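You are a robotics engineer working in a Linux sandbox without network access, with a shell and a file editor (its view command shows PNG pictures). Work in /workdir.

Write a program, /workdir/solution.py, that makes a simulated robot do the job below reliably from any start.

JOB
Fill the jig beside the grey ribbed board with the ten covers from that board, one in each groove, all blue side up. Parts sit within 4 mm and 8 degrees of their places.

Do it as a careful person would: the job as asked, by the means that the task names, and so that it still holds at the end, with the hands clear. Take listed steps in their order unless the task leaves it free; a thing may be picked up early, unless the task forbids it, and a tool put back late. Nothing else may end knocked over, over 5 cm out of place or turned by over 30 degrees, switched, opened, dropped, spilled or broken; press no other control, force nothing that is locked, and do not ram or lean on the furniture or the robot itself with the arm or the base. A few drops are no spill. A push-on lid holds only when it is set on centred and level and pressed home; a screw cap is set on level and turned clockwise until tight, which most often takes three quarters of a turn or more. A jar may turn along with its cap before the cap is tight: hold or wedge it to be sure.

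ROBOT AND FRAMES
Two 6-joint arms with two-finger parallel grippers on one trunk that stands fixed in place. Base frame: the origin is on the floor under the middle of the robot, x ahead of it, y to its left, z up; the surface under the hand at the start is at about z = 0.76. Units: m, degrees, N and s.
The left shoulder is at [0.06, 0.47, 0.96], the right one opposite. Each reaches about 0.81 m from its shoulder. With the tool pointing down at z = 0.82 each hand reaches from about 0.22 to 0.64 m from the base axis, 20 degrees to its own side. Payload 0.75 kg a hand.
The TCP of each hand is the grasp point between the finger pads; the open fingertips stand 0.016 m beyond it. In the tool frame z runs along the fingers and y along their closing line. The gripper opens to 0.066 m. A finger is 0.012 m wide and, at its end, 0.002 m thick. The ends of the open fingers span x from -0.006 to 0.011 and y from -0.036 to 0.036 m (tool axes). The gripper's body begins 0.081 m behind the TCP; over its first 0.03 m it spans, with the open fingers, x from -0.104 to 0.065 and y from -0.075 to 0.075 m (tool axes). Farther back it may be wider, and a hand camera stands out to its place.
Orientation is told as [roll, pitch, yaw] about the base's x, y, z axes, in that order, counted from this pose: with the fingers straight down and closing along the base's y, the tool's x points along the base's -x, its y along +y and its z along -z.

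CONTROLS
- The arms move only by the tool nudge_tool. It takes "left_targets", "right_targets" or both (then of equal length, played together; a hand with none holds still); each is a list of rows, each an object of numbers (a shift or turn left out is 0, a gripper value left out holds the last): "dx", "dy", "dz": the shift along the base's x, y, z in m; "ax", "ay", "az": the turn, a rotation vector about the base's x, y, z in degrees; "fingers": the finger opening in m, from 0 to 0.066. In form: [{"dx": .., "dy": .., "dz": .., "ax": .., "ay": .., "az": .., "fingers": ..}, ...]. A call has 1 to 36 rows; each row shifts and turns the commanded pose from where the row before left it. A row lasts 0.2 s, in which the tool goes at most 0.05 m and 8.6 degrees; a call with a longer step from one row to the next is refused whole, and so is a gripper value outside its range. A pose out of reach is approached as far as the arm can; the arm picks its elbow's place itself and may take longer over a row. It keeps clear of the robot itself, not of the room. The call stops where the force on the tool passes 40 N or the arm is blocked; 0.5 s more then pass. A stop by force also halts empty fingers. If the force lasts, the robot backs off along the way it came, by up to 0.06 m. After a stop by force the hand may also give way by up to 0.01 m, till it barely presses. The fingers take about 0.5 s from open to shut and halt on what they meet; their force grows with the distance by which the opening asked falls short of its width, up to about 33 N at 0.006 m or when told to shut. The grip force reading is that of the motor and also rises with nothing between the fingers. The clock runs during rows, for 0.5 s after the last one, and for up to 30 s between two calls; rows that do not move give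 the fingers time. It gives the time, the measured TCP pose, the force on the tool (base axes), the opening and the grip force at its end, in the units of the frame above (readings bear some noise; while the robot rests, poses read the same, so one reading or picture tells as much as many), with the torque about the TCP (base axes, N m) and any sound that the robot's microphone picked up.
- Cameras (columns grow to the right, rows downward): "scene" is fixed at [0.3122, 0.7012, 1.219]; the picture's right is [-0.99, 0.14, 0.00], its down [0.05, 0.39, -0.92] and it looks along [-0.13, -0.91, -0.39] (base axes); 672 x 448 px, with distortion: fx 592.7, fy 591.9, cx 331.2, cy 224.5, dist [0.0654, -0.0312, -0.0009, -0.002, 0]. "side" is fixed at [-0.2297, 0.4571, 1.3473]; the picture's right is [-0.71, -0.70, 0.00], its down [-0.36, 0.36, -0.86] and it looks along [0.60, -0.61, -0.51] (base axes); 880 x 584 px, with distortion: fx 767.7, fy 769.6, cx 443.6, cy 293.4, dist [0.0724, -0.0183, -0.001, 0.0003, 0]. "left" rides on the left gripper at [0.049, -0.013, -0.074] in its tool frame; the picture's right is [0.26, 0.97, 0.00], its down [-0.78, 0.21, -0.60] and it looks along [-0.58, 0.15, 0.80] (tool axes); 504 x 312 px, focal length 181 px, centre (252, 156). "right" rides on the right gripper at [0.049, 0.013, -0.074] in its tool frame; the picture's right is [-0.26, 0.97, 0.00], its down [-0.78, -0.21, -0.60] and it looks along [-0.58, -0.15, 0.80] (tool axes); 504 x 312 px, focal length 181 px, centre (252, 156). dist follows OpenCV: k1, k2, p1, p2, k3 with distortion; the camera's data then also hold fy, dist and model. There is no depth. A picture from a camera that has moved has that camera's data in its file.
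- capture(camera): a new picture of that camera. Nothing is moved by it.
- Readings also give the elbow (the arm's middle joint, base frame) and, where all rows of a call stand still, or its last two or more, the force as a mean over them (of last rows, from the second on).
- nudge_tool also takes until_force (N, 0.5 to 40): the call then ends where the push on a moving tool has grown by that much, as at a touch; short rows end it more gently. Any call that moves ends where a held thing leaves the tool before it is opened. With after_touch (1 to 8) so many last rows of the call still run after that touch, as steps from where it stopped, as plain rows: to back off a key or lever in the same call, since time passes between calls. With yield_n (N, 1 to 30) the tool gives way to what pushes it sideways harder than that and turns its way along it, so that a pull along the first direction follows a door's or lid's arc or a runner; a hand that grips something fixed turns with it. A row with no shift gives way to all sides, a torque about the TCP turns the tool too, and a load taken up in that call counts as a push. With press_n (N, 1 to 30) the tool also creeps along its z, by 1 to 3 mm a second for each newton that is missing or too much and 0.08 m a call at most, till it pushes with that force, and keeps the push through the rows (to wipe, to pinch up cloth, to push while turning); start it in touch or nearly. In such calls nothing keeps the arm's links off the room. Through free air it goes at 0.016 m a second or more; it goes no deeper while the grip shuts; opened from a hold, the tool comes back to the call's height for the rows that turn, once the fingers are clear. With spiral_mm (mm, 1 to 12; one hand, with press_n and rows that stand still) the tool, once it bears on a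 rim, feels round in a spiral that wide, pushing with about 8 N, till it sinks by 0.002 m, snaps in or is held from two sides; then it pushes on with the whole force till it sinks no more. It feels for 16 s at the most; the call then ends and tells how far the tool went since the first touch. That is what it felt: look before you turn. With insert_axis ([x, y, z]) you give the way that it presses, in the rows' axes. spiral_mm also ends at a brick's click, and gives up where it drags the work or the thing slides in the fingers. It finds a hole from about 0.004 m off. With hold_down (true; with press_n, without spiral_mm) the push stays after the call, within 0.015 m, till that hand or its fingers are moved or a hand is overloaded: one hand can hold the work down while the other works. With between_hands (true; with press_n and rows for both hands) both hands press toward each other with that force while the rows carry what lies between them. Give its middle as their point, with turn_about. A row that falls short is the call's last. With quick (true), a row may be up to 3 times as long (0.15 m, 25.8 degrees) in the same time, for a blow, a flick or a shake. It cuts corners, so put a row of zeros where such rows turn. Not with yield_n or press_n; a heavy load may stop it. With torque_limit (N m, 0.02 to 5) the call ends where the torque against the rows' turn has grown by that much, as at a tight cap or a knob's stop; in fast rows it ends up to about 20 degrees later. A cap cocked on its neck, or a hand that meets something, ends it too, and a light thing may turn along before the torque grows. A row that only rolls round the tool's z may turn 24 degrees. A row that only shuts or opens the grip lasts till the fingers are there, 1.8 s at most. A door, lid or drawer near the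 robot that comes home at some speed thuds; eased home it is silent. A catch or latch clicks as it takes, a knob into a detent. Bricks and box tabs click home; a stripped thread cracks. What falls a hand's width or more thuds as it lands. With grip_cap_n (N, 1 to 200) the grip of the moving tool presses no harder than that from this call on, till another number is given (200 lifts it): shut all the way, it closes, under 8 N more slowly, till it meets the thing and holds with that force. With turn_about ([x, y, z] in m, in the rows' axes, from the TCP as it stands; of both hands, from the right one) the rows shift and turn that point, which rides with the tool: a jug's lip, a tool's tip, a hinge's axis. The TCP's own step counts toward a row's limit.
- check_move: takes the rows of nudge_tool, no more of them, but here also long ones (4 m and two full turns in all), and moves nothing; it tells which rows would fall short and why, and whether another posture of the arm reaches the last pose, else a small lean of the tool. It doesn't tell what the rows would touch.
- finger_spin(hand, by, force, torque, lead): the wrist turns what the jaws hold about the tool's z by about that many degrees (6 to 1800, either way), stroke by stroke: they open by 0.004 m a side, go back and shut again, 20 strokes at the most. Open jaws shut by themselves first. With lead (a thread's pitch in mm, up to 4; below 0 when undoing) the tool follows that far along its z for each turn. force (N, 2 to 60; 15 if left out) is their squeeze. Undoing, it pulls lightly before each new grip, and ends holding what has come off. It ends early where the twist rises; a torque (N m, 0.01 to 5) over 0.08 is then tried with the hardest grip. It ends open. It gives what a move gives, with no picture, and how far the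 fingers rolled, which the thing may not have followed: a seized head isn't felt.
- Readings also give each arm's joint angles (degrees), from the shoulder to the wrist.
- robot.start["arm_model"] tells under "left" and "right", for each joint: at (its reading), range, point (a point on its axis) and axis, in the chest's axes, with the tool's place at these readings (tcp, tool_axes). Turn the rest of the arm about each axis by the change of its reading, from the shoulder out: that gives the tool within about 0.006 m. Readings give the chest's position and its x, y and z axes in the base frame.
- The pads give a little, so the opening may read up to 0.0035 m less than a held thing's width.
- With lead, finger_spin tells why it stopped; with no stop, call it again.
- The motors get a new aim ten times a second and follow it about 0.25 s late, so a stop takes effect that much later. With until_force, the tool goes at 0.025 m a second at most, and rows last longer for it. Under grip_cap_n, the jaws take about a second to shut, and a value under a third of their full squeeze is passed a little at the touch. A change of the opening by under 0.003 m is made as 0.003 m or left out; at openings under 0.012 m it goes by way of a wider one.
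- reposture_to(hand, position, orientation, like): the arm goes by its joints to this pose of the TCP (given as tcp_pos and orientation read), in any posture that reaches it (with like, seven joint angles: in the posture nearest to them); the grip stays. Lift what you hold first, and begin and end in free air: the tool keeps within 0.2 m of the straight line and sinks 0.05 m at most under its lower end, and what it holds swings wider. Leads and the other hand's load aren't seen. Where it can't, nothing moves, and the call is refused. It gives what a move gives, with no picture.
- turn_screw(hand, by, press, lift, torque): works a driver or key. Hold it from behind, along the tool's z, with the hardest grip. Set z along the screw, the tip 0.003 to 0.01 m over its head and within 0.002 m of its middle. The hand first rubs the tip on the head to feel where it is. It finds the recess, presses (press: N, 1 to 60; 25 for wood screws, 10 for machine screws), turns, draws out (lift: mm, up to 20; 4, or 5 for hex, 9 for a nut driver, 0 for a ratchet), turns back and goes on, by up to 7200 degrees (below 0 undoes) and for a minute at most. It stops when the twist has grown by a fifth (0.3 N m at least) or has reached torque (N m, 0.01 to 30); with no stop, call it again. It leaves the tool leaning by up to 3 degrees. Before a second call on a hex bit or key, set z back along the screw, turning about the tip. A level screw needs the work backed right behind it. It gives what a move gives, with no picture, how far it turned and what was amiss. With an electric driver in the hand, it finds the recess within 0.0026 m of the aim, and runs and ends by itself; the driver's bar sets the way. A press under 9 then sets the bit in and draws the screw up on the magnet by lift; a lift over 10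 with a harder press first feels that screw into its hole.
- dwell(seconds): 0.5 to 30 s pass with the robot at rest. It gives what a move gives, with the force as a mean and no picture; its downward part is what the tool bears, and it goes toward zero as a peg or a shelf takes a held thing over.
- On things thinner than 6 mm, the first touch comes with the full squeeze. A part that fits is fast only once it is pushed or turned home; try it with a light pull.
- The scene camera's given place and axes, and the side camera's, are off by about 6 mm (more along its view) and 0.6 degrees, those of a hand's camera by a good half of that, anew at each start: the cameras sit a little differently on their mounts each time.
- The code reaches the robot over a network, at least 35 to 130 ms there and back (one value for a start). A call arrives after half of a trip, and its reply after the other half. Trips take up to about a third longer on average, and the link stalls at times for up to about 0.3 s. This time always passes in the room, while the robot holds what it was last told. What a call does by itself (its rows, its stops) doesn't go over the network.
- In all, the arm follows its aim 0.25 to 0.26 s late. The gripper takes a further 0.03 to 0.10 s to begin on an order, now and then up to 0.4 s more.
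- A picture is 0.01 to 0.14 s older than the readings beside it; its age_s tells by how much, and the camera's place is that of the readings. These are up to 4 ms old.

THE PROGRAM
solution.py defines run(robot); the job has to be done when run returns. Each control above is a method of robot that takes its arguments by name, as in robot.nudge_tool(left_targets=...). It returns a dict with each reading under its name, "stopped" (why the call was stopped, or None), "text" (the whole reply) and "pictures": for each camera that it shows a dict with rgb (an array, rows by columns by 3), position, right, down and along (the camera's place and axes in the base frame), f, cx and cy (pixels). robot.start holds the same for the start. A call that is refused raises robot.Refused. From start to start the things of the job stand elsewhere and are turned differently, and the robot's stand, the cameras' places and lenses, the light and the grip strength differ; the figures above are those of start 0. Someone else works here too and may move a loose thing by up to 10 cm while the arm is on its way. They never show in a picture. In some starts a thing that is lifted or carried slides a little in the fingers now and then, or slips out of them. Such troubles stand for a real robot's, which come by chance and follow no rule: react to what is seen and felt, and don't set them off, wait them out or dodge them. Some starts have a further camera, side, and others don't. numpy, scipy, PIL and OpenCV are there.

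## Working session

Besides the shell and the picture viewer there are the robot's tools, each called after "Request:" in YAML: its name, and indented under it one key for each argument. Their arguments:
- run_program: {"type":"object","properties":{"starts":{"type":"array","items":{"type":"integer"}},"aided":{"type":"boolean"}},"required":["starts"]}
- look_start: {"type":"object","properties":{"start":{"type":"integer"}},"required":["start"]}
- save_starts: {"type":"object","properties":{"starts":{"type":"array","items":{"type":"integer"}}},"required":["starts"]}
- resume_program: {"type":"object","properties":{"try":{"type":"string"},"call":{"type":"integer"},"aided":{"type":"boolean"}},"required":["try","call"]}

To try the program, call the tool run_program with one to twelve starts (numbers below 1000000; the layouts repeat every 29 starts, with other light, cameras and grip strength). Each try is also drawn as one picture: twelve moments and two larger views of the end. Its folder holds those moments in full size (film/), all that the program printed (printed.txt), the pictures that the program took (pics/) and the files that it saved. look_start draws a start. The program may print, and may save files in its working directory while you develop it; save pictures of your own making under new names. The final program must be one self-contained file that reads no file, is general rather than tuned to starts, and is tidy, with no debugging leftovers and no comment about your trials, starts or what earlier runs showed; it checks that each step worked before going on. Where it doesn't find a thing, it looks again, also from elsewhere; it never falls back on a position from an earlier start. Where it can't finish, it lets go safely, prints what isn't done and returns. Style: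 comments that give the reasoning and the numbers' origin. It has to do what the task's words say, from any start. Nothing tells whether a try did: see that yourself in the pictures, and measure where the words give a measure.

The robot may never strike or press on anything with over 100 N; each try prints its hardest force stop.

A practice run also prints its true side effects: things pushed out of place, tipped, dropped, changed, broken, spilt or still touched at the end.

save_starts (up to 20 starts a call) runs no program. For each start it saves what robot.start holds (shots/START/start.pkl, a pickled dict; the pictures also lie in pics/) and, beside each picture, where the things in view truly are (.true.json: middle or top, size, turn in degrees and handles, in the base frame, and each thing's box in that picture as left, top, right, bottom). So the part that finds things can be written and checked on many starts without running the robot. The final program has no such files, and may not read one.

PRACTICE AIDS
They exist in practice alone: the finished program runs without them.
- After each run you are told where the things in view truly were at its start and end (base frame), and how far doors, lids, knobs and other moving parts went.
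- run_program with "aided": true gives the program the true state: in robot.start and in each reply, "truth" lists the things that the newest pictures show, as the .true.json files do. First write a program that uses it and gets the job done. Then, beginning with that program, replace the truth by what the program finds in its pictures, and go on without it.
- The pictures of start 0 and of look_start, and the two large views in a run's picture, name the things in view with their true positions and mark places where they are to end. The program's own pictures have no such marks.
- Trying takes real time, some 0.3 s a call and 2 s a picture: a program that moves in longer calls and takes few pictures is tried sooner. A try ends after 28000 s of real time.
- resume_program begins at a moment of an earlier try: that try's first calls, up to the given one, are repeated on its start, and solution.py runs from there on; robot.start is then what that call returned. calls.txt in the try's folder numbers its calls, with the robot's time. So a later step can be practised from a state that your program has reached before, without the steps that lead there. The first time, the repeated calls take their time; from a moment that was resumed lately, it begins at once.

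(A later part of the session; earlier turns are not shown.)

View /workdir/v/a.png

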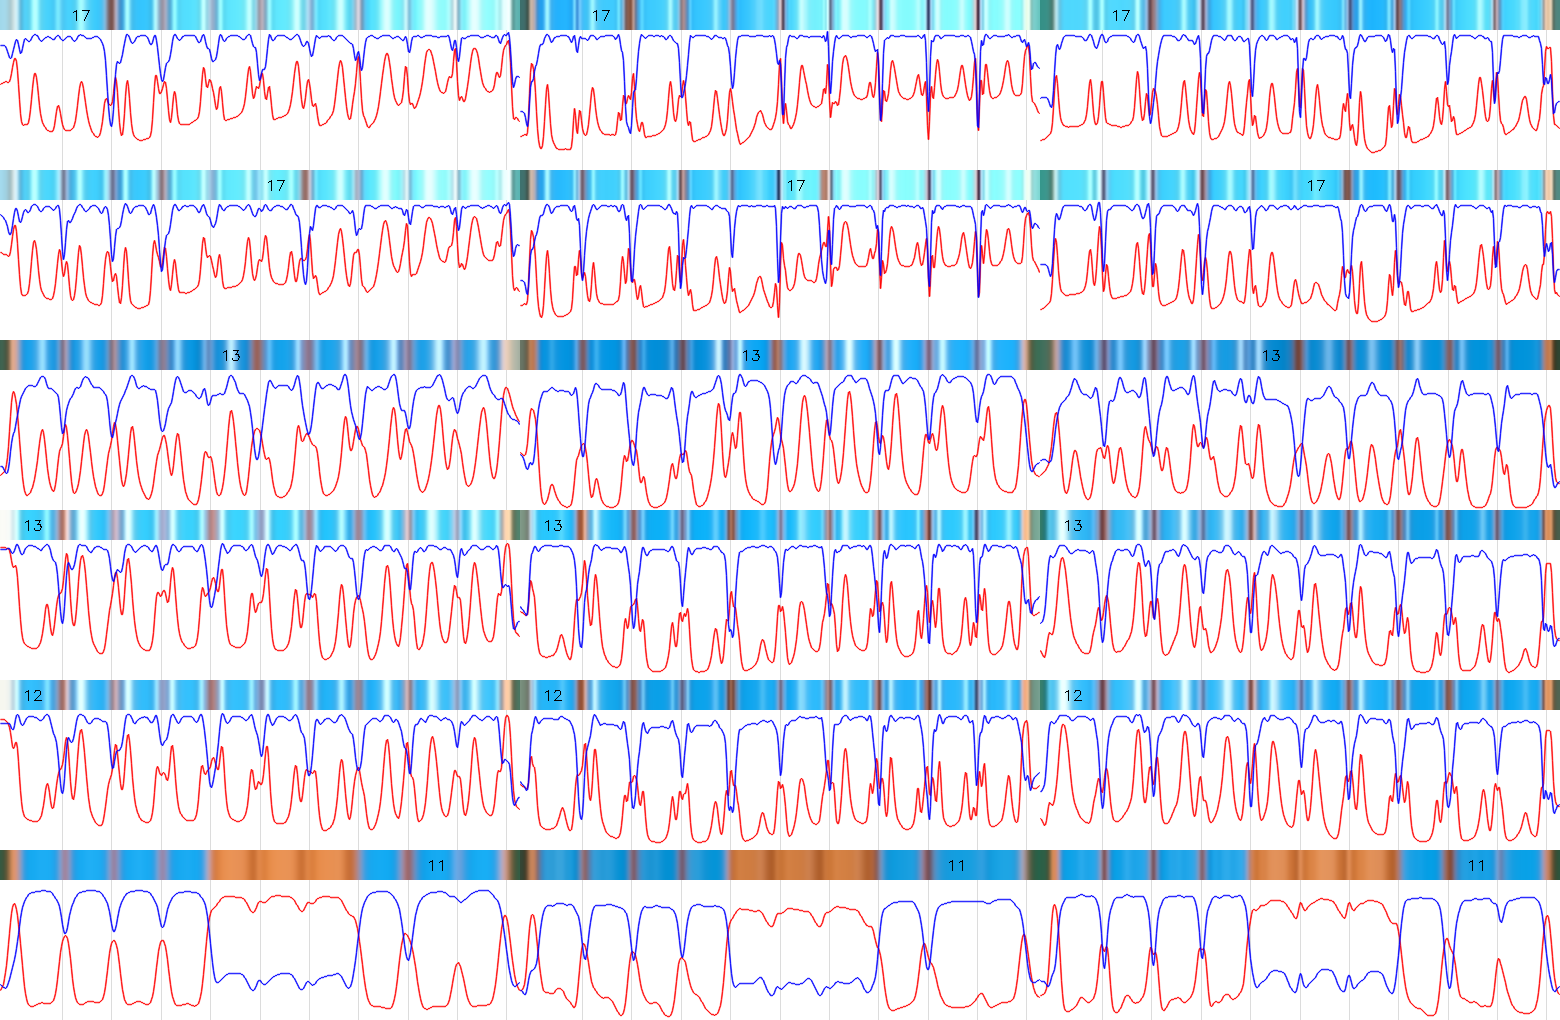

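```bash
cd /workdir && cat src/10_geom.py src/30_vision.py
```

```text
import copy
import itertools
from collections import namedtuple

import cv2
import numpy as np
from scipy.spatial.transform import Rotation

MM = 1e-3
DEG = np.pi / 180


def pose(xyz=(0, 0, 0), turn=(0, 0, 0)):
    """4x4 pose from a position and a rotation vector."""
    T = np.eye(4)
    T[:3, :3] = cv2.Rodrigues(np.array(turn, float))[0]
    T[:3, 3] = xyz
    return T


def frame(R, xyz):
    T = np.eye(4)
    T[:3, :3] = Rotation.from_matrix(R).as_matrix()
    T[:3, 3] = xyz
    return T


def shift(x=0.0, y=0.0, z=0.0):
    return pose((x, y, z))


def spin(x=0.0, y=0.0, z=0.0):
    return pose(turn=(x, y, z))


def inv(T):
    return np.linalg.inv(T)


def apply(T, points):
    return np.asarray(points) @ T[:3, :3].T + T[:3, 3]


def gap(A, B):
    """Shift and rotation vector, in outer axes, that take pose A to pose B."""
    return np.r_[B[:3, 3] - A[:3, 3], Rotation.from_matrix(B[:3, :3] @ A[:3, :3].T).as_rotvec()]


def heading(T):
    return np.arctan2(T[1, 0], T[0, 0])


def flat(T, z):
    """The level pose at height z with T's place and heading."""
    return pose((*T[:2, 3], z), (0, 0, heading(T)))


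def unit(v):
    return v / np.maximum(np.linalg.norm(v, axis=-1, keepdims=True), 1e-12)


# ---------------------------------------------------------------------------
# Shapes. Sizes were measured on the parts; each frame lies on the part's top,
# with x along the covers, the grooves or the board's rows.
# ---------------------------------------------------------------------------

TABLE = 0.76
BOARD_TOP = TABLE + 11 * MM
JIG_TOP = TABLE + 16 * MM
BOARD_HALF = np.array([75, 100]) * MM
JIG_HALF = np.array([36, 84]) * MM
COVER_HALF = np.array([30.3, 6.55]) * MM  # without the small nub at one end
COVER_THICK = 5 * MM                      # widest at the rim, which is on the blue side
ROWS = np.array([-38, 38]) * MM           # midway between the board's two pairs of ribs
SLOTS = np.arange(-2, 3) * 39 * MM
GROOVES = (np.arange(10) - 4.5) * 14.8 * MM
SEAT = 2 * MM                             # a seated cover stands this far proud of the jig
ROLL_AXIS = 4.3 * MM                      # from a cover's face up to the centre of its belly's curve


def edge(a, b, step):
    """Rows of point and direction along a straight edge, given in mm."""
    a, b = np.array(a, float), np.array(b, float)
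    count = int(np.linalg.norm(b - a) / step) + 2
    return np.c_[np.linspace(a, b, count) * MM, np.tile(unit(b - a), (count, 1))]


# kind: a key of EDGES; points: for each place on the outline, one point per level.
Shape = namedtuple("Shape", "kind points directions")


def outline(kind, half, levels=((0, 0),)):
    """A counter-clockwise outline from one half of it, at levels of (height, inset) in mm.

    With several levels it stands for the silhouette of a solid."""
    rows = np.vstack(half)
    rows = np.vstack([rows, rows * [-1, -1, 1, -1, -1, 1]])
    inward = np.cross([0, 0, 1], rows[:, 3:])
    points = [rows[:, :3] + (inset * inward + [0, 0, z]) * MM for z, inset in levels]
    return Shape(kind, np.stack(points, 1), rows[:, 3:])


def half_cover():
    length, radius = COVER_HALF / MM
    a = np.radians([-70, -55, -40, -28, 28, 40, 55, 70])   # the nub may hide the very end
    arc = np.c_[(length - radius + radius * np.cos(a)) * MM, radius * np.sin(a) * MM, 0 * a,
                -np.sin(a), np.cos(a), 0 * a]
    return [edge((radius - length, -radius, 0), (length - radius, -radius, 0), 2.5), arc]


HALF_JIG = [edge((36, -79, 0), (36, 79, 0), 2.5), edge((31, 84, 0), (24, 84, 0), 1.5),
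            edge((17, 76, 0), (-17, 76, 0), 2), edge((-24, 84, 0), (-31, 84, 0), 1.5)]
JIG_FACE = outline("jig face", HALF_JIG)
JIG_SOLID = outline("jig solid", HALF_JIG, [(0, 0), (-16, 0)])
# The board's thin base plate, leaving out where the four ribs end.
BOARD_PLATE = outline("board", [edge((75, -97, 0), (75, 97, 0), 3)]
                      + [edge((a, 100, 0), (b, 100, 0), 2.5)
                         for a, b in ((73, 64), (50, 26), (12, -12), (-26, -50), (-64, -73))],
                      [(-8, 0), (-11, 0)])
BLUE_FACE = outline("blue", half_cover(), [(0, 0.25)])
ORANGE_HULL = outline("orange", half_cover(), [(0, 0), (2.3, 0), (3.8, 1), (4.9, 3)])


# A piece of what is fitted: its pose on the whole, and how far (x, y, z, roll, pitch, yaw) it may be from there.
Part = namedtuple("Part", "shape place slack", defaults=(np.eye(4), np.zeros(6)))


def seated_part(groove):
    """A cover in its groove, in the jig's frame. It has 2 mm of play lengthwise, and it can roll
    about the centre of its belly's curve, which lies above its face."""
    return Part(outline("blue", half_cover(), [(-ROLL_AXIS / MM, 0.25)]), shift(0, GROOVES[groove], SEAT + ROLL_AXIS),
                np.array([2 * MM, 0.15 * MM, 0.1 * MM, 5 * DEG, 0.2 * DEG, 0.3 * DEG]))


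def resting_part(place, blue):
    """A cover that lies level on the board's ribs."""
    return Part(BLUE_FACE if blue else ORANGE_HULL, place,
                np.array([3 * MM, 3 * MM, 0.15 * MM, 1 * DEG, 0.3 * DEG, 4 * DEG]))


def finger_edges(width):
    """The sharp edges of both fingertips that a hand's own camera sees, in the tip frame."""
    rows = []
    for side in (1, -1):
        y = side * (width / MM / 2 + 0.1)
        near, far = np.array([5.2, y, 0]), np.array([-4.3, y, 0])
        back = near + [0, 1.9 * side, 0]
        outer, inner = np.array([0.21, 0.42 * side, -1]), np.array([-0.35, 0.09 * side, -1])
        for ends in ((back + 20 * outer, back + 2 * outer), (0.8 * near + 0.2 * far, 0.2 * near + 0.8 * far),
                     (far + 2 * inner, far + 20 * inner)):
            rows.append(edge(*ends[::side], 1.3))
    rows = np.vstack(rows)
    return Shape("finger", rows[:, None, :3], rows[:, 3:])


def finger_corners(width, side, heights=(0, 60)):
    """Corners of a wedge that holds one finger, so many mm from its end, in the tip frame."""
    y = width / MM / 2
    return np.array([[x, side * (y + out), -h] for h in heights
                     for x in (5.2 + 0.21 * h, -4.3 - 0.35 * h) for out in (0, 2 + 0.45 * h)]) * MM


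# ---------------------------------------------------------------------------
# Seeing
# ---------------------------------------------------------------------------

def greenness(c):
    return (c[..., 1] - c[..., 0]) / (c[..., 1] + 10)


def white_balance(rgb):
    """Gains that make the commonest light near-grey on the mat (board, glare, scale) grey.

    None is below 1, so that what is burnt out stays white."""
    rgb = cv2.blur(rgb.astype(np.float32), (3, 3))
    mat = (greenness(rgb) > 0.45) & (rgb[..., 1] > 0.8 * rgb[..., 2]) & (rgb[..., 1] > 70)
    if mat.sum() < 500:
        return np.ones(3)
    bench = cv2.fillConvexPoly(np.zeros(mat.shape, np.uint8), cv2.convexHull(cv2.findNonZero(mat.astype(np.uint8))), 1)
    logs = np.log(rgb[(bench > 0) & (rgb.min(-1) > 0.7 * np.median(rgb[mat][:, 1])) & (rgb.max(-1) < 245)])
    tints, tint = logs - logs.mean(1, keepdims=True), np.zeros(3)
    for radius in (0.35, 0.2, 0.1, 0.1):
        close = tints[np.abs(tints - tint).max(1) < radius]
        if len(close) > 100:
            tint = np.median(close, 0)
    return np.exp(tint.max() - tint)


# count: outline points that fit; share: of those in view; doubt: what is left of the spread;
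# parts: the same for each part, with its pose counted from its place.
Fit = namedtuple("Fit", "pose count share doubt parts")


class Picture:
    """A hand camera's picture, with the camera's pose and a class for each pixel."""

    def __init__(self, shot, tip, mount, gain, width, doubt=(0, 0)):
        rgb = np.minimum(shot["rgb"] * gain, 255).astype(np.float32)
        self.rgb, self.blurred = (cv2.GaussianBlur(rgb, (0, 0), sigma) for sigma in (0.6, 1.8))
        self.focal, self.centre = shot["f"], np.array([shot["cx"], shot["cy"]]) - 0.5
        self.tip, self.mount = tip, mount
        self.doubt = doubt   # in the height and the tilt of the hand
        self.raw = shot["rgb"]

        # Colour differences over brightness hardly change with the exposure. A blue face in
        # glare is as pale as the mat in glare, so both pass here and the outline decides later.
        red, green, blue = np.moveaxis(self.rgb, -1, 0)
        top = self.rgb.max(-1)
        cyan, blueness = (green - red) / (top + 10), (blue - green) / (top + 10)
        mat = (cyan > 0.3) & (blueness < -0.05)
        level = np.median(green[mat]) if mat.sum() > 500 else 130.0
        is_blue = (cyan > 0.055) & (((blueness > 0.05) & (cyan > 0.15) & (blue > 0.6 * level))
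                                   | ((blueness > -0.075) & (blue > min(1.3 * level, 225))))
        is_orange = (red - blue > 0.12 * top + 10) & (cyan < 0.02)
        # Broad dark patches are the robot's own parts; narrow ones are only shadows.
        dark = (top < 0.7 * level) & (np.ptp(self.rgb, axis=-1) < 0.22 * level)
        dark = cv2.morphologyEx(dark.astype(np.uint8), cv2.MORPH_OPEN, np.ones((7, 7), np.uint8))
        self.known = known = 1 - cv2.dilate(dark, np.ones((3, 3), np.uint8)).astype(np.float32)
        self.classes = np.dstack([known, known * (mat & ~is_blue), known * is_blue, known * is_orange])
        self.clear = np.ones_like(known)
        for side in (1, -1):
            self.hide(apply(tip, finger_corners(width, side)))

    def hide(self, corners):
        """Leave out what lies behind a convex body."""
        hull = cv2.convexHull(np.round(self.project(corners)).astype(np.int32))
        covered = cv2.dilate(cv2.fillConvexPoly(np.zeros(self.clear.shape, np.uint8), hull, 1), np.ones((3, 3), np.uint8))
        for image in (self.clear, self.known, self.classes):
            image[covered > 0] = 0

    @property
    def camera(self):
        return self.tip @ self.mount

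    def project(self, points):
        X = apply(inv(self.camera), points)
        return X[..., :2] / np.maximum(X[..., 2:], MM) * self.focal + self.centre

    @staticmethod
    def sample(image, pixels, how=cv2.INTER_LINEAR):
        pixels = pixels.astype(np.float32)
        return cv2.remap(image, pixels[..., 0], pixels[..., 1], how)

    def from_above(self, T, half, step):
        """The classes (known, mat, blue, orange) on a grid in T's plane, and the grid."""
        x, y = np.meshgrid(*[np.arange(-round(h / step), round(h / step) + 1) * step for h in half])
        grid = apply(T, np.dstack([x, y, 0 * x]))
        return np.moveaxis(self.sample(self.classes, self.project(grid)), -1, 0), grid

    def shares(self, T, half):
        """How much of a rectangle is seen, and how much of that is mat, blue and orange."""
        seen, *rest = self.from_above(T, half, min(half) / 4)[0].mean((1, 2))
        return (seen, *(share / max(seen, 1e-3) for share in rest))

    def spread(self, across, yaw, height=0.0, tilt=0.0):
        """How far a thing may seem to be from where it is expected, with the doubt in the hand's pose."""
        height, tilt = np.hypot(self.doubt, [height, tilt])
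        return np.array([across, across, height, tilt, tilt, yaw])

    def along_ray(self, T, z):
        """T, slid along the line of sight to height z."""
        ray = T[:3, 3] - self.camera[:3, 3]
        return shift(*(ray * (z - T[2, 3]) / ray[2])) @ T

    def edges(self, T, shape, reach):
        """Search across an outline at pose T, so many pixels each way, for the picture's edges.

        Gives its points for which one is found, their normals, the edges' pixels, and how many are in view."""
        weights, accept, over_dark = EDGES[shape.kind]
        mask = np.ones_like(self.clear) if shape.kind == "finger" else self.clear if over_dark else self.known
        index = np.arange(len(shape.points))
        pixels = self.project(apply(T, shape.points))
        along = unit(self.project(apply(T, shape.points[:, 0] + 1e-4 * shape.directions)) - pixels[:, 0])
        normals = np.c_[-along[:, 1], along[:, 0]]
        outermost = np.einsum("nkd,nd->nk", pixels, normals).argmax(1)
        points, pixels = shape.points[index, outermost], pixels[index, outermost]

        # A wide search goes by broad edges, so as not to be caught by highlights.
        image, step = (self.blurred, 1.0) if reach > 8 else (self.rgb, 0.5)
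        steps = np.arange(-reach / step - 4, reach / step + 4.1) * step
        across = pixels[:, None] + normals[:, None] * steps[:, None]
        colours, free = self.sample(image, across, cv2.INTER_CUBIC), self.sample(mask, across) > 0.99
        drop = (colours[:, 3:-5] - colours[:, 5:-3]) @ weights
        free = free[:, :-8] & free[:, 8:]
        allowed = free & accept(colours[:, 1:-7], colours[:, 7:-1])
        steps = steps[4:-4]
        best = np.argmax(drop * allowed * (1 - 0.4 * (steps / reach) ** 2), 1)
        peak = best.clip(1, len(steps) - 2)
        before, at, after = (drop[index, peak + k] for k in (-1, 0, 1))
        offset = steps[peak] + step * (0.5 * (before - after) / np.minimum(before - 2 * at + after, -1e-6)).clip(-1, 1)
        found = (best == peak) & allowed[index, peak] & (at > 7)
        in_view = free[:, len(steps) // 2] | found
        self.us = getattr(self, "us", []) + [pixels]  # DEV
        return points[found], normals[found], (pixels + normals * offset[:, None])[found], in_view

    def fit(self, expected, parts, spread, reaches, start=None, pivot=(0, 0, 0)):
        """Move a pose, and the parts within their slack, until their outlines lie on the picture's edges.

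        spread: how far (x, y, z, roll, pitch, yaw about the pivot) the pose may be from expected.
        reaches: how many pixels to search across the outlines, round by round."""
        # The unknowns, six to a row: the whole's offset, each part's, and for each kind of edge
        # the part of a pixel by which blur and overexposure move it outward.
        prior = np.array([spread, *(part.slack for part in parts), np.full(len(EDGES), 0.25)])
        unknowns = np.zeros_like(prior)
        home, from_pivot = expected @ shift(*pivot), inv(shift(*pivot))
        if start is not None:
            unknowns[0] = gap(np.eye(4), inv(home) @ start @ shift(*pivot))

        def poses():
            whole, *offsets = (pose(row[:3], row[3:]) for row in unknowns[:-1])
            return home @ whole, [home @ whole @ from_pivot @ part.place @ T for part, T in zip(parts, offsets)]

        camera = self.camera
        for reach in reaches:
            self.us = []  # DEV
            found = [self.edges(T, part.shape, reach) for part, T in zip(parts, poses()[1])]
            points, normals, targets, in_view = zip(*found)
            owner = np.repeat(np.arange(len(parts)), [len(own) for own in points])
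            kind = np.array([list(EDGES).index(part.shape.kind) for part in parts])[owner]
            normals, targets, rows = np.vstack(normals), np.vstack(targets), np.arange(len(owner))
            for _ in range(3):
                whole, placed = poses()
                world = np.vstack([apply(T, own) for T, own in zip(placed, points)])
                X = apply(inv(camera), world)
                depth = np.maximum(X[:, 2:], MM)
                miss = np.sum((X[:, :2] / depth * self.focal + self.centre - targets) * normals, 1) + unknowns[-1, kind]
                slope = np.c_[normals, -np.sum(normals * X[:, :2] / depth, 1)] * self.focal / depth @ camera[:3, :3].T
                J = np.zeros((len(rows), *prior.shape))
                for row, T in ((0, np.broadcast_to(whole, (len(rows), 4, 4))), (1 + owner, np.array(placed)[owner])):
                    lever = np.stack([slope, np.cross(world - T[:, :3, 3], slope)], 1)
                    J[rows, row] = (lever @ T[:, :3, :3]).reshape(-1, 6)
                J[rows, -1, kind] = 1
                J = (J * prior).reshape(len(rows), prior.size)
                weight = 0.25 / (max(0.12 * reach, 0.3) ** 2 + miss ** 2)   # Cauchy; neighbours err alike, hence 0.25
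                covariance = inv(J.T @ (J * weight[:, None]) + np.eye(prior.size))
                step = covariance @ (J.T @ (weight * miss) + (unknowns / np.maximum(prior, 1e-9)).ravel())
                unknowns -= step.reshape(prior.shape) * prior
        doubts = np.sqrt(np.diag(covariance)).reshape(prior.shape) * prior
        counts = np.bincount(owner[np.abs(miss) < 0.7], minlength=len(parts))
        seen = np.array([own.sum() for own in in_view])
        self.debug = dict(u=np.vstack(self.us), tgt=targets, r=miss, grow=unknowns[-1])  # DEV
        each = [Fit(pose(row[:3], row[3:]), count, count / max(total, 1), doubt, ())
                for row, count, total, doubt in zip(unknowns[1:], counts, seen, doubts[1:])]
        return Fit(poses()[0] @ from_pivot, counts.sum(), counts.sum() / max(seen.sum(), 1), doubts[0], each)


# For each kind of edge: the mix of red, green and blue that drops across it, a test of the
# colours just inside and outside, and whether it still counts against a dark background.
EDGES = {
    "finger": ([-0.3, -0.6, -0.1], lambda a, b: a.mean(-1) < 120, True),
    "board": ([1, 0, 0], lambda a, b: (greenness(a) < 0.25) & (greenness(b) > 0.3) & (a[..., 0] < 1.3 * a[..., 2]), False),
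    "jig solid": ([1, -1, 0], lambda a, b: (greenness(a) < 0.1) & (greenness(b) > -0.05) & (b[..., 2] < b[..., 1] + 10), False),
    "jig face": ([1, 0, 0], lambda a, b: a[..., 0] > a[..., 2], False),
    "blue": ([-0.5, 0, 1], lambda a, b: (a[..., 2] > a[..., 0]) & (a[..., 2] > 0.88 * a[..., 1]), True),
    "orange": ([0.7, 0, -0.7], lambda a, b: a[..., 0] > 1.15 * a[..., 2], True),
}


def calibrate_mount(shot, mount, gain, width):
    """The camera's pose in the tip frame, from the fingertips in its own picture.

    The mounts are off by up to 10 mm but turned by only about 0.3 degrees."""
    picture = Picture(shot, np.eye(4), mount, gain, width)
    spread = [4 * MM, 4 * MM, 5 * MM] + [0.25 * DEG] * 3
    fits = [picture.fit(np.eye(4), [Part(finger_edges(width))], spread, (8, 5, 3, 2, 2), shift(x * MM, y * MM))
            for x in (-4, 0, 4) for y in (-3, 0, 3)]
    return inv(max(fits, key=lambda fit: fit.count).pose) @ mount


def matches(inside, around, grid, half, border, angles, least, count):
    """Level poses, best first, where a rectangle and the border round it gather most evidence."""
    step = np.linalg.norm(grid[0, 1] - grid[0, 0])
    radius = int(np.linalg.norm(half + border) / step) + 1
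    x, y = np.meshgrid(*[np.arange(-radius, radius + 1) * step] * 2)
    scores = []
    for angle in angles:
        u, v = x * np.cos(angle) + y * np.sin(angle), y * np.cos(angle) - x * np.sin(angle)
        beyond = np.maximum(np.abs(u) - half[0], np.abs(v) - half[1])
        body = np.clip(0.5 - beyond / step, 0, 1)
        ring = np.clip(0.5 - (beyond - border) / step, 0, 1) - body
        scores.append(sum(cv2.filter2D(evidence, -1, kernel / kernel.sum(), borderType=cv2.BORDER_CONSTANT)
                          for evidence, kernel in ((inside, body), (around, ring))))
    scores, found = np.array(scores), []
    while len(found) < count and scores.max() > least:
        turn, *at = np.unravel_index(scores.argmax(), scores.shape)
        T = pose(grid[tuple(at)], (0, 0, angles[turn]))
        found.append(T)
        near = (np.abs(apply(inv(T), grid)[..., :2]) < 1.5 * half).all(-1)
        alike = np.abs(np.sin(angles - angles[turn])) < 0.7
        scores[alike[:, None, None] & near] = -np.inf
    return found


def like_pose(T, reference):
    """T or T turned by half a turn, whichever points more like the reference; all parts allow both."""
    return T if T[:3, 0] @ reference[:3, 0] >= 0 else T @ spin(z=np.pi)


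def fit_top(picture, T, rough, parts):
    """The fit of a board or a jig that lies within about 15 mm of a level pose: first by its rough parts."""
    spread, pivot = picture.spread(20 * MM, 6 * DEG), apply(inv(T), picture.tip[:3, 3])
    reach = min(15 * MM * picture.focal / (picture.camera[2, 3] - T[2, 3]), 24)
    near = picture.fit(T, rough, spread, np.ceil(reach * np.array([1, 0.6, 0.3, 0.15])), pivot=pivot)
    return picture.fit(T, parts, spread, (4, 3, 2, 2), near.pose, pivot)


def find_boards(picture, around, radius, swing, covers):
    """Fits of boards within a radius of a pose and turned from it by at most swing degrees.

    From close by little of the outline is in view; the covers on the board then give the scale."""
    (known, mat, _, orange), grid = picture.from_above(shift(*around[:2, 3], TABLE + 4 * MM),
                                                       np.full(2, radius + 0.13), 3 * MM)
    starts = matches(known - 4 * mat - orange, mat - 0.4 * (known - mat - orange), grid, BOARD_HALF, 15 * MM,
                     heading(around) + np.arange(-swing, swing, 3) * DEG, 0.15, 3)
    parts, found = [Part(BOARD_PLATE), *covers], []
    for T in starts + [around]:
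        fit = fit_top(picture, flat(T, BOARD_TOP), [Part(part.shape, part.place) for part in parts], parts)
        _, mat, _, orange = picture.shares(fit.pose @ shift(z=-8 * MM), BOARD_HALF - 5 * MM)
        if fit.count >= 50 and fit.share > 0.6 and mat < 0.08 and orange < 0.3:
            found.append(fit)
    return found


def find_jigs(picture, around, radius, swing, covers):
    """The same for jigs. Their ends may be hidden and their grooves are all alike, hence the extra starts."""
    (known, mat, blue, orange), grid = picture.from_above(shift(*around[:2, 3], JIG_TOP - 4 * MM),
                                                          np.full(2, radius + 0.11), 2.5 * MM)
    grey = known - mat - blue - orange
    starts = matches(orange + 0.7 * blue - 3 * mat - 0.6 * grey, 0.7 * mat - orange, grid, JIG_HALF, 12 * MM,
                     heading(around) + np.arange(-swing, swing, 3) * DEG, 0.25, 4)
    found = []
    for T in starts + [T @ shift(y=y * MM) for T in starts[:1] + [around] for y in (-10, 10)] + [around]:
        fit = fit_top(picture, flat(T, JIG_TOP), [Part(JIG_SOLID)], [Part(JIG_FACE), *covers])
        _, mat, blue, orange = picture.shares(fit.pose, JIG_HALF - [2 * MM, 9 * MM])
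        # In overexposed pictures much of the jig is white, and then the outline has to be all the surer.
        coloured = blue + orange > (0.2 if fit.count >= 80 and fit.share > 0.78 else 0.5)
        if fit.count >= 40 and fit.share > 0.68 and mat < 0.08 and coloured:
            found.append(fit)
    return found


def fit_roll(picture, jig, groove):
    """How far the cover in a groove is rolled, and the doubt in that; None if its outline isn't there."""
    part = seated_part(groove)
    home, spread = jig @ part.place, [2 * MM, 0.25 * MM, 0.3 * MM, 15 * DEG, 1 * DEG, 1 * DEG]
    fits = [picture.fit(home, [Part(part.shape)], spread, (3, 2, 2), home @ spin(x=roll * DEG)) for roll in (0, -22, 22)]
    fit = max(fits, key=lambda fit: fit.count + 3 * (fit is fits[0]))
    off = gap(np.eye(4), inv(home) @ fit.pose)
    note("    roll", groove, off / np.repeat([MM, DEG], 3), round(fit.doubt[3] / DEG, 1), fit.count, round(fit.share, 2))  # DEV
    inside = (np.abs(off[[0, 1, 5]]) < [3.5 * MM, 1 * MM, 2 * DEG]).all()
    return (off[3], fit.doubt[3]) if inside and fit.count >= 16 and fit.share > 0.6 else None


def fit_cover(picture, expected, blue, spread, start=None, pivot=(0, 0, 0)):
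    return picture.fit(expected, [Part(BLUE_FACE if blue else ORANGE_HULL)], spread, (6, 4, 2, 2), start, pivot)


def spot_covers(picture, plane, half, blue, swing=90):
    """Rough poses of covers of one colour in a rectangle of a plane."""
    (known, _, is_blue, is_orange), grid = picture.from_above(plane, half + COVER_HALF[0], 1.5 * MM)
    colour = is_blue if blue else is_orange
    found = matches(colour - 0.3 * (known - colour), -colour, apply(inv(plane), grid),
                    COVER_HALF - MM, 5 * MM, np.arange(-swing, swing, 6) * DEG, 0.25, 16)
    return [plane @ T for T in found]


def redder(picture, jig, grid):
    """How much redder than the jig the orange is at each point of a grid on it, and whether the point is seen.

    The jig is orange too, but at the same green a cover's red is 1.5 times the jig's, which counts as about 1
    here. The cameras flatten bright tones about like tanh, and that is undone first."""
    red, green, _ = np.moveaxis(cv2.GaussianBlur(picture.raw.astype(np.float32), (0, 0), 0.8), -1, 0)
    white = max(np.percentile(red, 99.9), 225) + 3
    red = 4 * np.log(np.arctanh((red / white).clip(0.01, 0.995) ** 2.2))
    layers = np.dstack([red, green / 255, cv2.erode(picture.classes[..., 3], np.ones((3, 3))), picture.known])
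    own = picture.sample(layers, picture.project(picture.from_above(jig, JIG_HALF, MM)[1]))
    own = own[own[..., 2] > 0.99]
    curve, weight = np.zeros(3), np.ones(len(own))
    for _ in range(6 if len(own) > 100 else 0):   # a median curve, which a cover among the points doesn't bend
        curve = np.polyfit(own[:, 1], own[:, 0], 2, w=weight)
        weight = (np.abs(own[:, 0] - np.polyval(curve, own[:, 1])) + 0.1) ** -0.5
    pixels = picture.project(apply(jig, grid + [0, 0, 1.5 * MM]))
    red, green, _, known = np.moveaxis(picture.sample(layers, pixels), -1, 0)
    orange = picture.sample(picture.classes[..., 3], pixels)
    return orange * (red - np.polyval(curve, green)).clip(-1, 1.5) - 0.5 * (known - orange), known


def seams(picture, jig, grid, filled):
    """At the height of a blue cover on top of the seated ones: for each point of a grid, whether it is
    no blue face, whether it is one though none is due, the reverse, and whether the point is seen.

    The 2 mm seams between seated covers are darker in blue than what is beside them; highlights aren't."""
    points = apply(jig, grid + [0, 0, SEAT + COVER_THICK])
    pixels, disc = picture.project(points), cv2.getStructuringElement(cv2.MORPH_ELLIPSE, (9, 9))
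    blue = picture.sample(picture.rgb[..., 2].copy(), pixels)
    known, _, is_blue, _ = np.moveaxis(picture.sample(picture.classes, pixels), -1, 0)
    dip = 1 - blue / np.maximum(cv2.morphologyEx(blue, cv2.MORPH_CLOSE, disc), 1)
    seam = np.maximum(((dip - 0.03) / 0.15).clip(0, 1), 1 - cv2.morphologyEx(is_blue, cv2.MORPH_CLOSE, disc))
    rays = points - picture.camera[:3, 3]
    x, y, _ = np.moveaxis(apply(inv(jig), points - rays / rays[..., 2:] * COVER_THICK), -1, 0)
    off_axis = np.hypot((np.abs(x) - 25 * MM).clip(0), np.abs(y[..., None] - GROOVES[filled]).min(-1, initial=1))
    due = (0.75 + (off_axis - COVER_HALF[1]) / MM).clip(0, 1)
    known = cv2.erode(known, np.ones((3, 3)))
    return known * seam, known * due * (1 - seam), known * seam * (1 - due), known


def spot_on_jig(views, blue, filled, least, place=np.eye(4), half=JIG_HALF, swing=90):
    """Poses, best first and in the jig's frame, of covers that lie on it within a rectangle round a place.

    Neither orange on the jig nor blue on seated covers has an outline to fit.
    views: pictures, each with the jig's pose in it."""
    step = 0.7 * MM if blue or swing < 45 else 1.5 * MM
    x, y = np.meshgrid(*[np.arange(-h, h, step) for h in half + COVER_HALF[0]])
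    grid = apply(place, np.dstack([x, y, 0 * x]))
    *sums, seen = np.sum([seams(*view, grid, filled) if blue else redder(*view, grid) for view in views], 0)
    means = (sums / np.maximum(seen, 1)).astype(np.float32)
    if blue:
        seam, hidden, new = means
        evidence = np.minimum(hidden, 0.5) - 2 * seam, 0.5 * (new - hidden)
        body, border = COVER_HALF - [2.2 * MM, 0.7 * MM], 2 * MM
    else:
        evidence, body, border = (means[0], -means[0].clip(0)), COVER_HALF - 0.5 * MM, 4 * MM
    angles = np.arange(-swing, swing + 1, 2 if swing < 45 else 3 if blue else 5) * DEG
    found = matches(*evidence, np.dstack([x, y, 0 * x]), body, border, angles, least, 3)
    return [place @ shift(z=blue * (SEAT + COVER_THICK)) @ T for T in found]
```

```bash
cd /workdir && cat src/40_arm.py
```

```text
# ---------------------------------------------------------------------------
# Moving. Poses are those of the tip frame: tool axes, midway between the
# ends of the fingers.
# ---------------------------------------------------------------------------

TIP = shift(3 * MM, 0, 16 * MM)
FINGERS_DOWN = np.diag([-1.0, 1.0, -1.0, 1.0])
JOINTS = [0, 1, 3, 4, 5, 6]   # the third of the seven that are read never moves
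WRIST = 0.216                 # from the wrist's centre to the fingertips
EASY_REACH = 0.55             # shoulder to wrist; beyond it the hand comes to rest less exactly
PLAN_REACH = 0.588
FULL_REACH = 0.598            # the elbow is straight at 0.606
TRAVEL_HEIGHT = 0.80          # the tallest thing near the work, a hand roller, ends at 0.785
OPEN = 0.066

# Friction lets each joint rest anywhere in a band round its command. The bands' middles and
# half widths were measured; the shoulder's is worth 20 mm at the fingertips. So every exact
# move ends with a run-up, which brings each joint to a known edge of its band.
BAND_MIDDLE = np.array([0.0, 1.3, 0.22, 0.0, -0.05, 0.0]) * DEG
BAND_HALF = np.array([0.15, 1.05, 0.25, 0.1, 0.1, 0.15]) * DEG
RUN_UP = np.array([1.0, -4.0, -2.2, 1.2, 1.2, 1.2]) * DEG   # from about 25 mm above
EASE = 0.7                    # of half a band; more would set the joint moving back


class Setback(Exception):
    """A step didn't work out; the scene has to be looked at anew."""


class Arm:
    """One arm, its gripper and its camera."""

    def __init__(self, robot, side):
        self.robot, self.side = robot, side
        model = robot.start["arm_model"][side]
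        chest = frame(np.array(robot.start["chest axes"]).T, robot.start["chest position"])
        self.zero = np.radians(model["at"])[JOINTS]
        self.limits = np.radians(model["range"])[JOINTS]
        self.points = apply(chest, np.array(model["point"])[JOINTS])
        self.axes = unit(np.array(model["axis"])[JOINTS] @ chest[:3, :3].T)
        self.home = chest @ frame(np.array(model["tool_axes"]).T, model["tcp"]) @ TIP
        self.shoulder = self.points[1]
        self.outward = np.sign(self.shoulder[1])

        # The hand truly is tilted by some degrees about its tips and some millimetres higher or
        # lower than it reads. Both are learned from the level tops of the board and the jig.
        self.tilt, self.lift = np.eye(4), 0.0
        self.doubt, self.levelled_at = np.array([6 * MM, 3 * DEG]), np.eye(4)
        self.middle = {"down": BAND_MIDDLE.copy(), "level": BAND_MIDDLE.copy()}
        self.held = None   # the Cover in the fingers, in the tip frame
        self.read(robot.start)
        self.aim = self.q.copy()

        shot = robot.start["pictures"][side]
        camera = frame(np.array([shot["right"], shot["down"], shot["along"]]).T, shot["position"])
        self.gain = white_balance(shot["rgb"])
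        self.mount = calibrate_mount(shot, inv(self.tip) @ camera, self.gain, self.width)

    # Kinematics

    def forward(self, q):
        """The tip's pose as it reads at joint angles q, and its Jacobian."""
        T, points, axes = np.eye(4), [], []
        for point, axis, angle in zip(self.points, self.axes, q - self.zero):
            points.append(apply(T, point))
            axes.append(T[:3, :3] @ axis)
            step = pose(turn=axis * angle)
            step[:3, 3] = point - step[:3, :3] @ point
            T = T @ step
        T = T @ self.home
        return T, np.vstack([np.cross(axes, T[:3, 3] - np.array(points)).T, np.transpose(axes)])

    def true_pose(self, q):
        T = self.forward(q)[0]
        return frame(self.tilt[:3, :3] @ T[:3, :3], T[:3, 3] + [0, 0, self.lift])

    @property
    def tip(self):
        return self.true_pose(self.q)

    def as_read(self, T):
        return frame(self.tilt[:3, :3].T @ T[:3, :3], T[:3, 3] - [0, 0, self.lift])

    def solve(self, target, q):
        """The joint angles near q for a true pose, or None."""
        target = self.as_read(target)
        for _ in range(60):
            T, J = self.forward(q)
            miss = gap(T, target)
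            if np.abs(miss).max() < 1e-6:
                return q
            step = np.linalg.solve(J.T @ J + 1e-6 * np.eye(6), J.T @ miss)
            q = q + step * min(1, 0.4 / np.abs(step).max())
        return None

    def wrist(self, tips):
        """From the shoulder to the wrist, for one pose or a stack of them."""
        return tips[..., :3, 3] - WRIST * tips[..., :3, 2] @ self.tilt[:3, :3] - self.shoulder

    def effort(self, tips, reach=PLAN_REACH):
        """How awkward poses with the fingers down are, counted like degrees of lean; inf if out of reach."""
        wrist = self.wrist(tips)
        stretch = np.linalg.norm(wrist, axis=-1)
        # The last joint can't point the tool's -x back at the shoulder.
        turnable = np.sum(unit(wrist[..., :2]) * unit(tips[..., :2, 0]), -1) < np.cos(22 * DEG)
        # The gripper's body stands out toward -x, and tall things stand at the back of the bench.
        overhang = tips[..., 0, :] @ [-0.107, 0, -0.11, 1] - 0.55
        effort = (0.02 * (stretch - 0.3) + 0.4 * (stretch - EASY_REACH).clip(0) + 0.3 * overhang.clip(0)) / MM
        return np.where(turnable & (stretch < reach), effort, np.inf)

    def posture(self, target):
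        """Joint angles for a pose with the fingers down, or level and toward the other arm; or None."""
        wrist = self.wrist(target)
        if np.linalg.norm(wrist) > FULL_REACH:
            return None
        waist = -self.outward * np.arctan2(wrist[1], wrist[0])
        if target[2, 2] < -0.5:
            guess = [waist, 0.5, 1.4, 0, 1.2, waist + self.outward * heading(target @ FINGERS_DOWN)]
        else:
            guess = [waist, 0.5, 2.3, 2.2, 1.4, -1.3 if target[0, 0] < 0 else 1.85]
        q = self.solve(target, np.array(guess))
        if q is None:
            return None
        q = (q + np.pi) % (2 * np.pi) - np.pi
        inside = (q > self.limits[:, 0] + 5 * DEG) & (q < self.limits[:, 1] - 5 * DEG)
        return q if inside.all() else None

    # Readings and pictures

    def read(self, reply):
        """Joint angles and pose are both rounded; together they give the joints more finely."""
        def reading(name):
            return reply[f"{self.side}_{name}"]

        turn = Rotation.from_euler("xyz", reading("orientation"), degrees=True).as_matrix()
        tip = frame(turn @ FINGERS_DOWN[:3, :3], reading("tcp_pos")) @ TIP
        q = np.radians(reading("joint angles"))[JOINTS]
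        T, J = self.forward(q)
        weight = 1 / np.repeat([1e-4, 8e-4], 3)
        A = np.vstack([J * weight[:, None], np.eye(6) / 5e-4])
        self.q = q + np.linalg.lstsq(A, np.r_[gap(T, tip) * weight, np.zeros(6)], rcond=None)[0]
        self.width = reading("width")

    def look(self):
        shot = self.robot.capture(camera=self.side)["pictures"][self.side]
        # The errors drift with the posture, so doubt comes back as the hand moves on.
        moved = min(np.linalg.norm(gap(self.levelled_at, self.tip) / np.repeat([0.15, 60 * DEG], 3)), 1)
        doubt = np.hypot(self.doubt, moved * np.array([2.5 * MM, 2 * DEG]))
        picture = Picture(shot, self.tip, self.mount, self.gain, self.width, doubt)
        trace(picture)  # DEV
        return picture

    def level(self, picture, fit, height):
        """Correct the hand's pose so that a fitted top is level and at its known height."""
        turn = spin(*np.cross(fit.pose[:3, 2], [0, 0, 1]))
        pivot = shift(*picture.tip[:3, 3])
        change = pivot @ turn @ inv(pivot)
        rise = height - (change @ fit.pose)[2, 3]
        self.tilt, self.lift = turn @ self.tilt, self.lift + rise
        self.doubt = picture.doubt = np.array([fit.doubt[2], fit.doubt[3:5].max()])
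        self.levelled_at = picture.tip = self.tip
        note("   level", fit.count, round(fit.share, 2), "turn", gap(np.eye(4), turn)[3:5] / DEG, "rise", round(rise / MM, 1), "tilt", gap(np.eye(4), self.tilt)[3:5] / DEG, "lift", round(self.lift / MM, 1), "doubt", picture.doubt / [MM, DEG])  # DEV
        return shift(z=rise) @ change @ fit.pose

    # Motion

    def take_over(self):
        """Rows count from the commanded pose, which can't be read; so set it, such that the arm stays put."""
        self.aim = self.q - self.bands(self.q)
        tcp = self.forward(self.aim)[0] @ inv(TIP)
        angles = Rotation.from_matrix((tcp @ FINGERS_DOWN)[:3, :3]).as_euler("xyz", degrees=True)
        try:
            self.read(self.robot.reposture_to(hand=self.side, position=tcp[:3, 3].tolist(), orientation=angles.tolist(),
                                              like=np.insert(np.degrees(self.aim), 2, 0).tolist()))
        except self.robot.Refused as refusal:
            print(f"The {self.side} arm's command is taken to be where it stands: {refusal}")

    def rows_to(self, aim):
        """Rows of at most 30 mm and 7 degrees that command the joints evenly to these angles."""
        for count in itertools.count(1 + int(np.abs(aim - self.aim).max() / (7 * DEG))):
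            poses = [self.forward(q)[0] @ inv(TIP) for q in np.linspace(self.aim, aim, count + 1)]
            steps = np.array([gap(a, b) for a, b in zip(poses, poses[1:])]) / np.repeat([1, DEG], 3)
            if (np.linalg.norm(steps.reshape(-1, 2, 3), axis=-1) < [30 * MM, 7]).all():
                self.aim = aim.copy()
                return [dict(zip(("dx", "dy", "dz", "ax", "ay", "az"), step)) for step in steps.tolist()]

    def play(self, aims, width=None):
        """Command the joints through these angles. Whatever cuts that short is a setback."""
        rows = [row for aim in aims for row in self.rows_to(aim)]
        if width is not None:
            rows[0]["fingers"] = width
        for first in range(0, len(rows), 36):
            try:
                reply = self.robot.nudge_tool(**{f"{self.side}_targets": rows[first:first + 36]})
            except self.robot.Refused as refusal:
                raise Setback(f"a move of the {self.side} arm was refused: {refusal}") from None
            self.read(reply)
            if self.held and not self.grips_cover():
                self.held = None
                raise Setback(f"the {self.side} hand has lost its cover")
            if reply["stopped"] or "out of reach" in reply["text"]:
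                raise Setback(f"the {self.side} arm fell short: {reply['stopped'] or 'out of reach'}")

    def grips_cover(self):
        """A cover is 13 mm wide and 61 to 63 mm long, and the pads give by up to 3.5 mm."""
        return 8.5 * MM < self.width < 15 * MM or 54 * MM < self.width < 64 * MM

    def set_fingers(self, width):
        self.play([self.aim] * 3, width)

    def bands(self, q):
        return self.middle["down" if self.forward(q)[0][2, 2] < -0.5 else "level"]

    def line(self, start, goal):
        """Joint angles from start to goal that keep the fingertips on a straight line."""
        ends = self.true_pose(start)[:3, 3], self.true_pose(goal)[:3, 3]
        count = 1 + int(max(np.linalg.norm(ends[1] - ends[0]) / (55 * MM), np.abs(goal - start).max() / (12 * DEG)))
        path = []
        for s in np.linspace(0, 1, count + 1)[1:]:
            q = start + (goal - start) * s
            on_line = self.solve(frame(self.true_pose(q)[:3, :3], ends[0] + (ends[1] - ends[0]) * s), q)
            path.append(q if on_line is None or np.abs(on_line - q).max() > 40 * DEG else on_line)
        return path

    def shifted(self, q, vector):
        """Joint angles with the hand shifted from where it is at q; q itself if that is out of reach."""
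        moved = self.solve(shift(*vector) @ self.true_pose(q), q)
        return q if moved is None else moved

    def leading(self, path):
        """Commands for a path of joint angles: each joint is led by half its band, the way it moves."""
        leads = [np.tanh((b - a) / (0.1 * DEG)) * BAND_HALF for a, b in zip(path, path[1:])]
        return [q - self.bands(q) + lead for q, lead in zip(path, leads[:1] + leads)]

    def withdraw(self, vector):
        """Straight away from the work."""
        commands = self.leading([self.q] + [self.shifted(self.q, s * np.array(vector)) for s in (0.3, 1)])
        self.play(commands + commands[-1:])

    def travel(self, target):
        """The joint angles that carry the hand over the bench to above a pose, and the posture there."""
        goal = self.posture(target)
        if goal is None:
            raise Setback(f"a pose is out of the {self.side} arm's reach")
        start, end = (self.shifted(q, [0, 0, max(TRAVEL_HEIGHT - self.true_pose(q)[2, 3], 0) + 15 * MM])
                      for q in (self.q, goal))
        return [start] + self.line(start, end), goal

    def pass_through(self, target, width=None):
        self.play(self.leading([self.q] + self.travel(target)[0]), width)

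    def go(self, target, width=None):
        """To a pose, within some millimetres."""
        path, goal = self.travel(target)
        self.run_up(goal, width, before=path)

    def run_up(self, q, width=None, before=(), back=None, learn=0.7):
        """Bring every joint to q from a known side: from above, or straight from back metres behind.
        Then ease the commands toward the bands' middles, since a joint at the edge of its band creeps on."""
        start = RUN_UP if back is None else self.shifted(q, -back * self.true_pose(q)[:3, 2]) - q
        middle = self.bands(q)
        aim = q - middle - np.sign(start) * BAND_HALF
        steps = [aim + start * s for s in (1, 0.75, 0.55, 0.4, 0.27, 0.16, 0.07, 0, 0)]
        self.play([*self.leading([self.q, *before, q + start]), *steps, aim + np.sign(start) * EASE * BAND_HALF], width)
        note("     band", self.side, (self.q - q) / DEG * 10, middle / DEG * 10)  # DEV
        middle += learn * (self.q - q).clip(-DEG, DEG)
        middle[:] = middle.clip(BAND_MIDDLE - 1.5 * DEG, BAND_MIDDLE + 1.5 * DEG)

    def reach(self, target):
        """The joint angles for a pose close by."""
        goal = self.solve(target, self.q)
        if goal is None:
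            raise Setback(f"a pose is out of the {self.side} arm's reach")
        return goal

    def settle(self, target, tolerance, width=None, back=None):
        """To a pose close by; tells whether it got within a tolerance along the tool's axes. The joints
        stick and slip by about 0.7 mm each time, so the run-up is repeated till the readings are right."""
        goal, middle, short = self.reach(target), self.bands(self.q).copy(), []
        for attempt in range(12):
            self.run_up(goal, width, back=back, learn=0.4)
            miss = apply(inv(target), self.tip[:3, 3])
            note("   settle", attempt, miss / MM)  # DEV
            if (np.abs(miss) < np.array(tolerance) * (1 + attempt / 10)).all():
                return True
            short.append(-miss[2])
            if attempt >= 2 and min(short[-3:]) > 1.2 * MM and short[-1] > 0.75 * short[-3]:
                break   # something is in the way
        self.bands(self.q)[:] = middle
        return False

    def press(self, target, width):
        """Come down on something by aiming beyond it; 4 mm too far give 5 to 25 N."""
        self.run_up(self.reach(target), width, learn=0)
```

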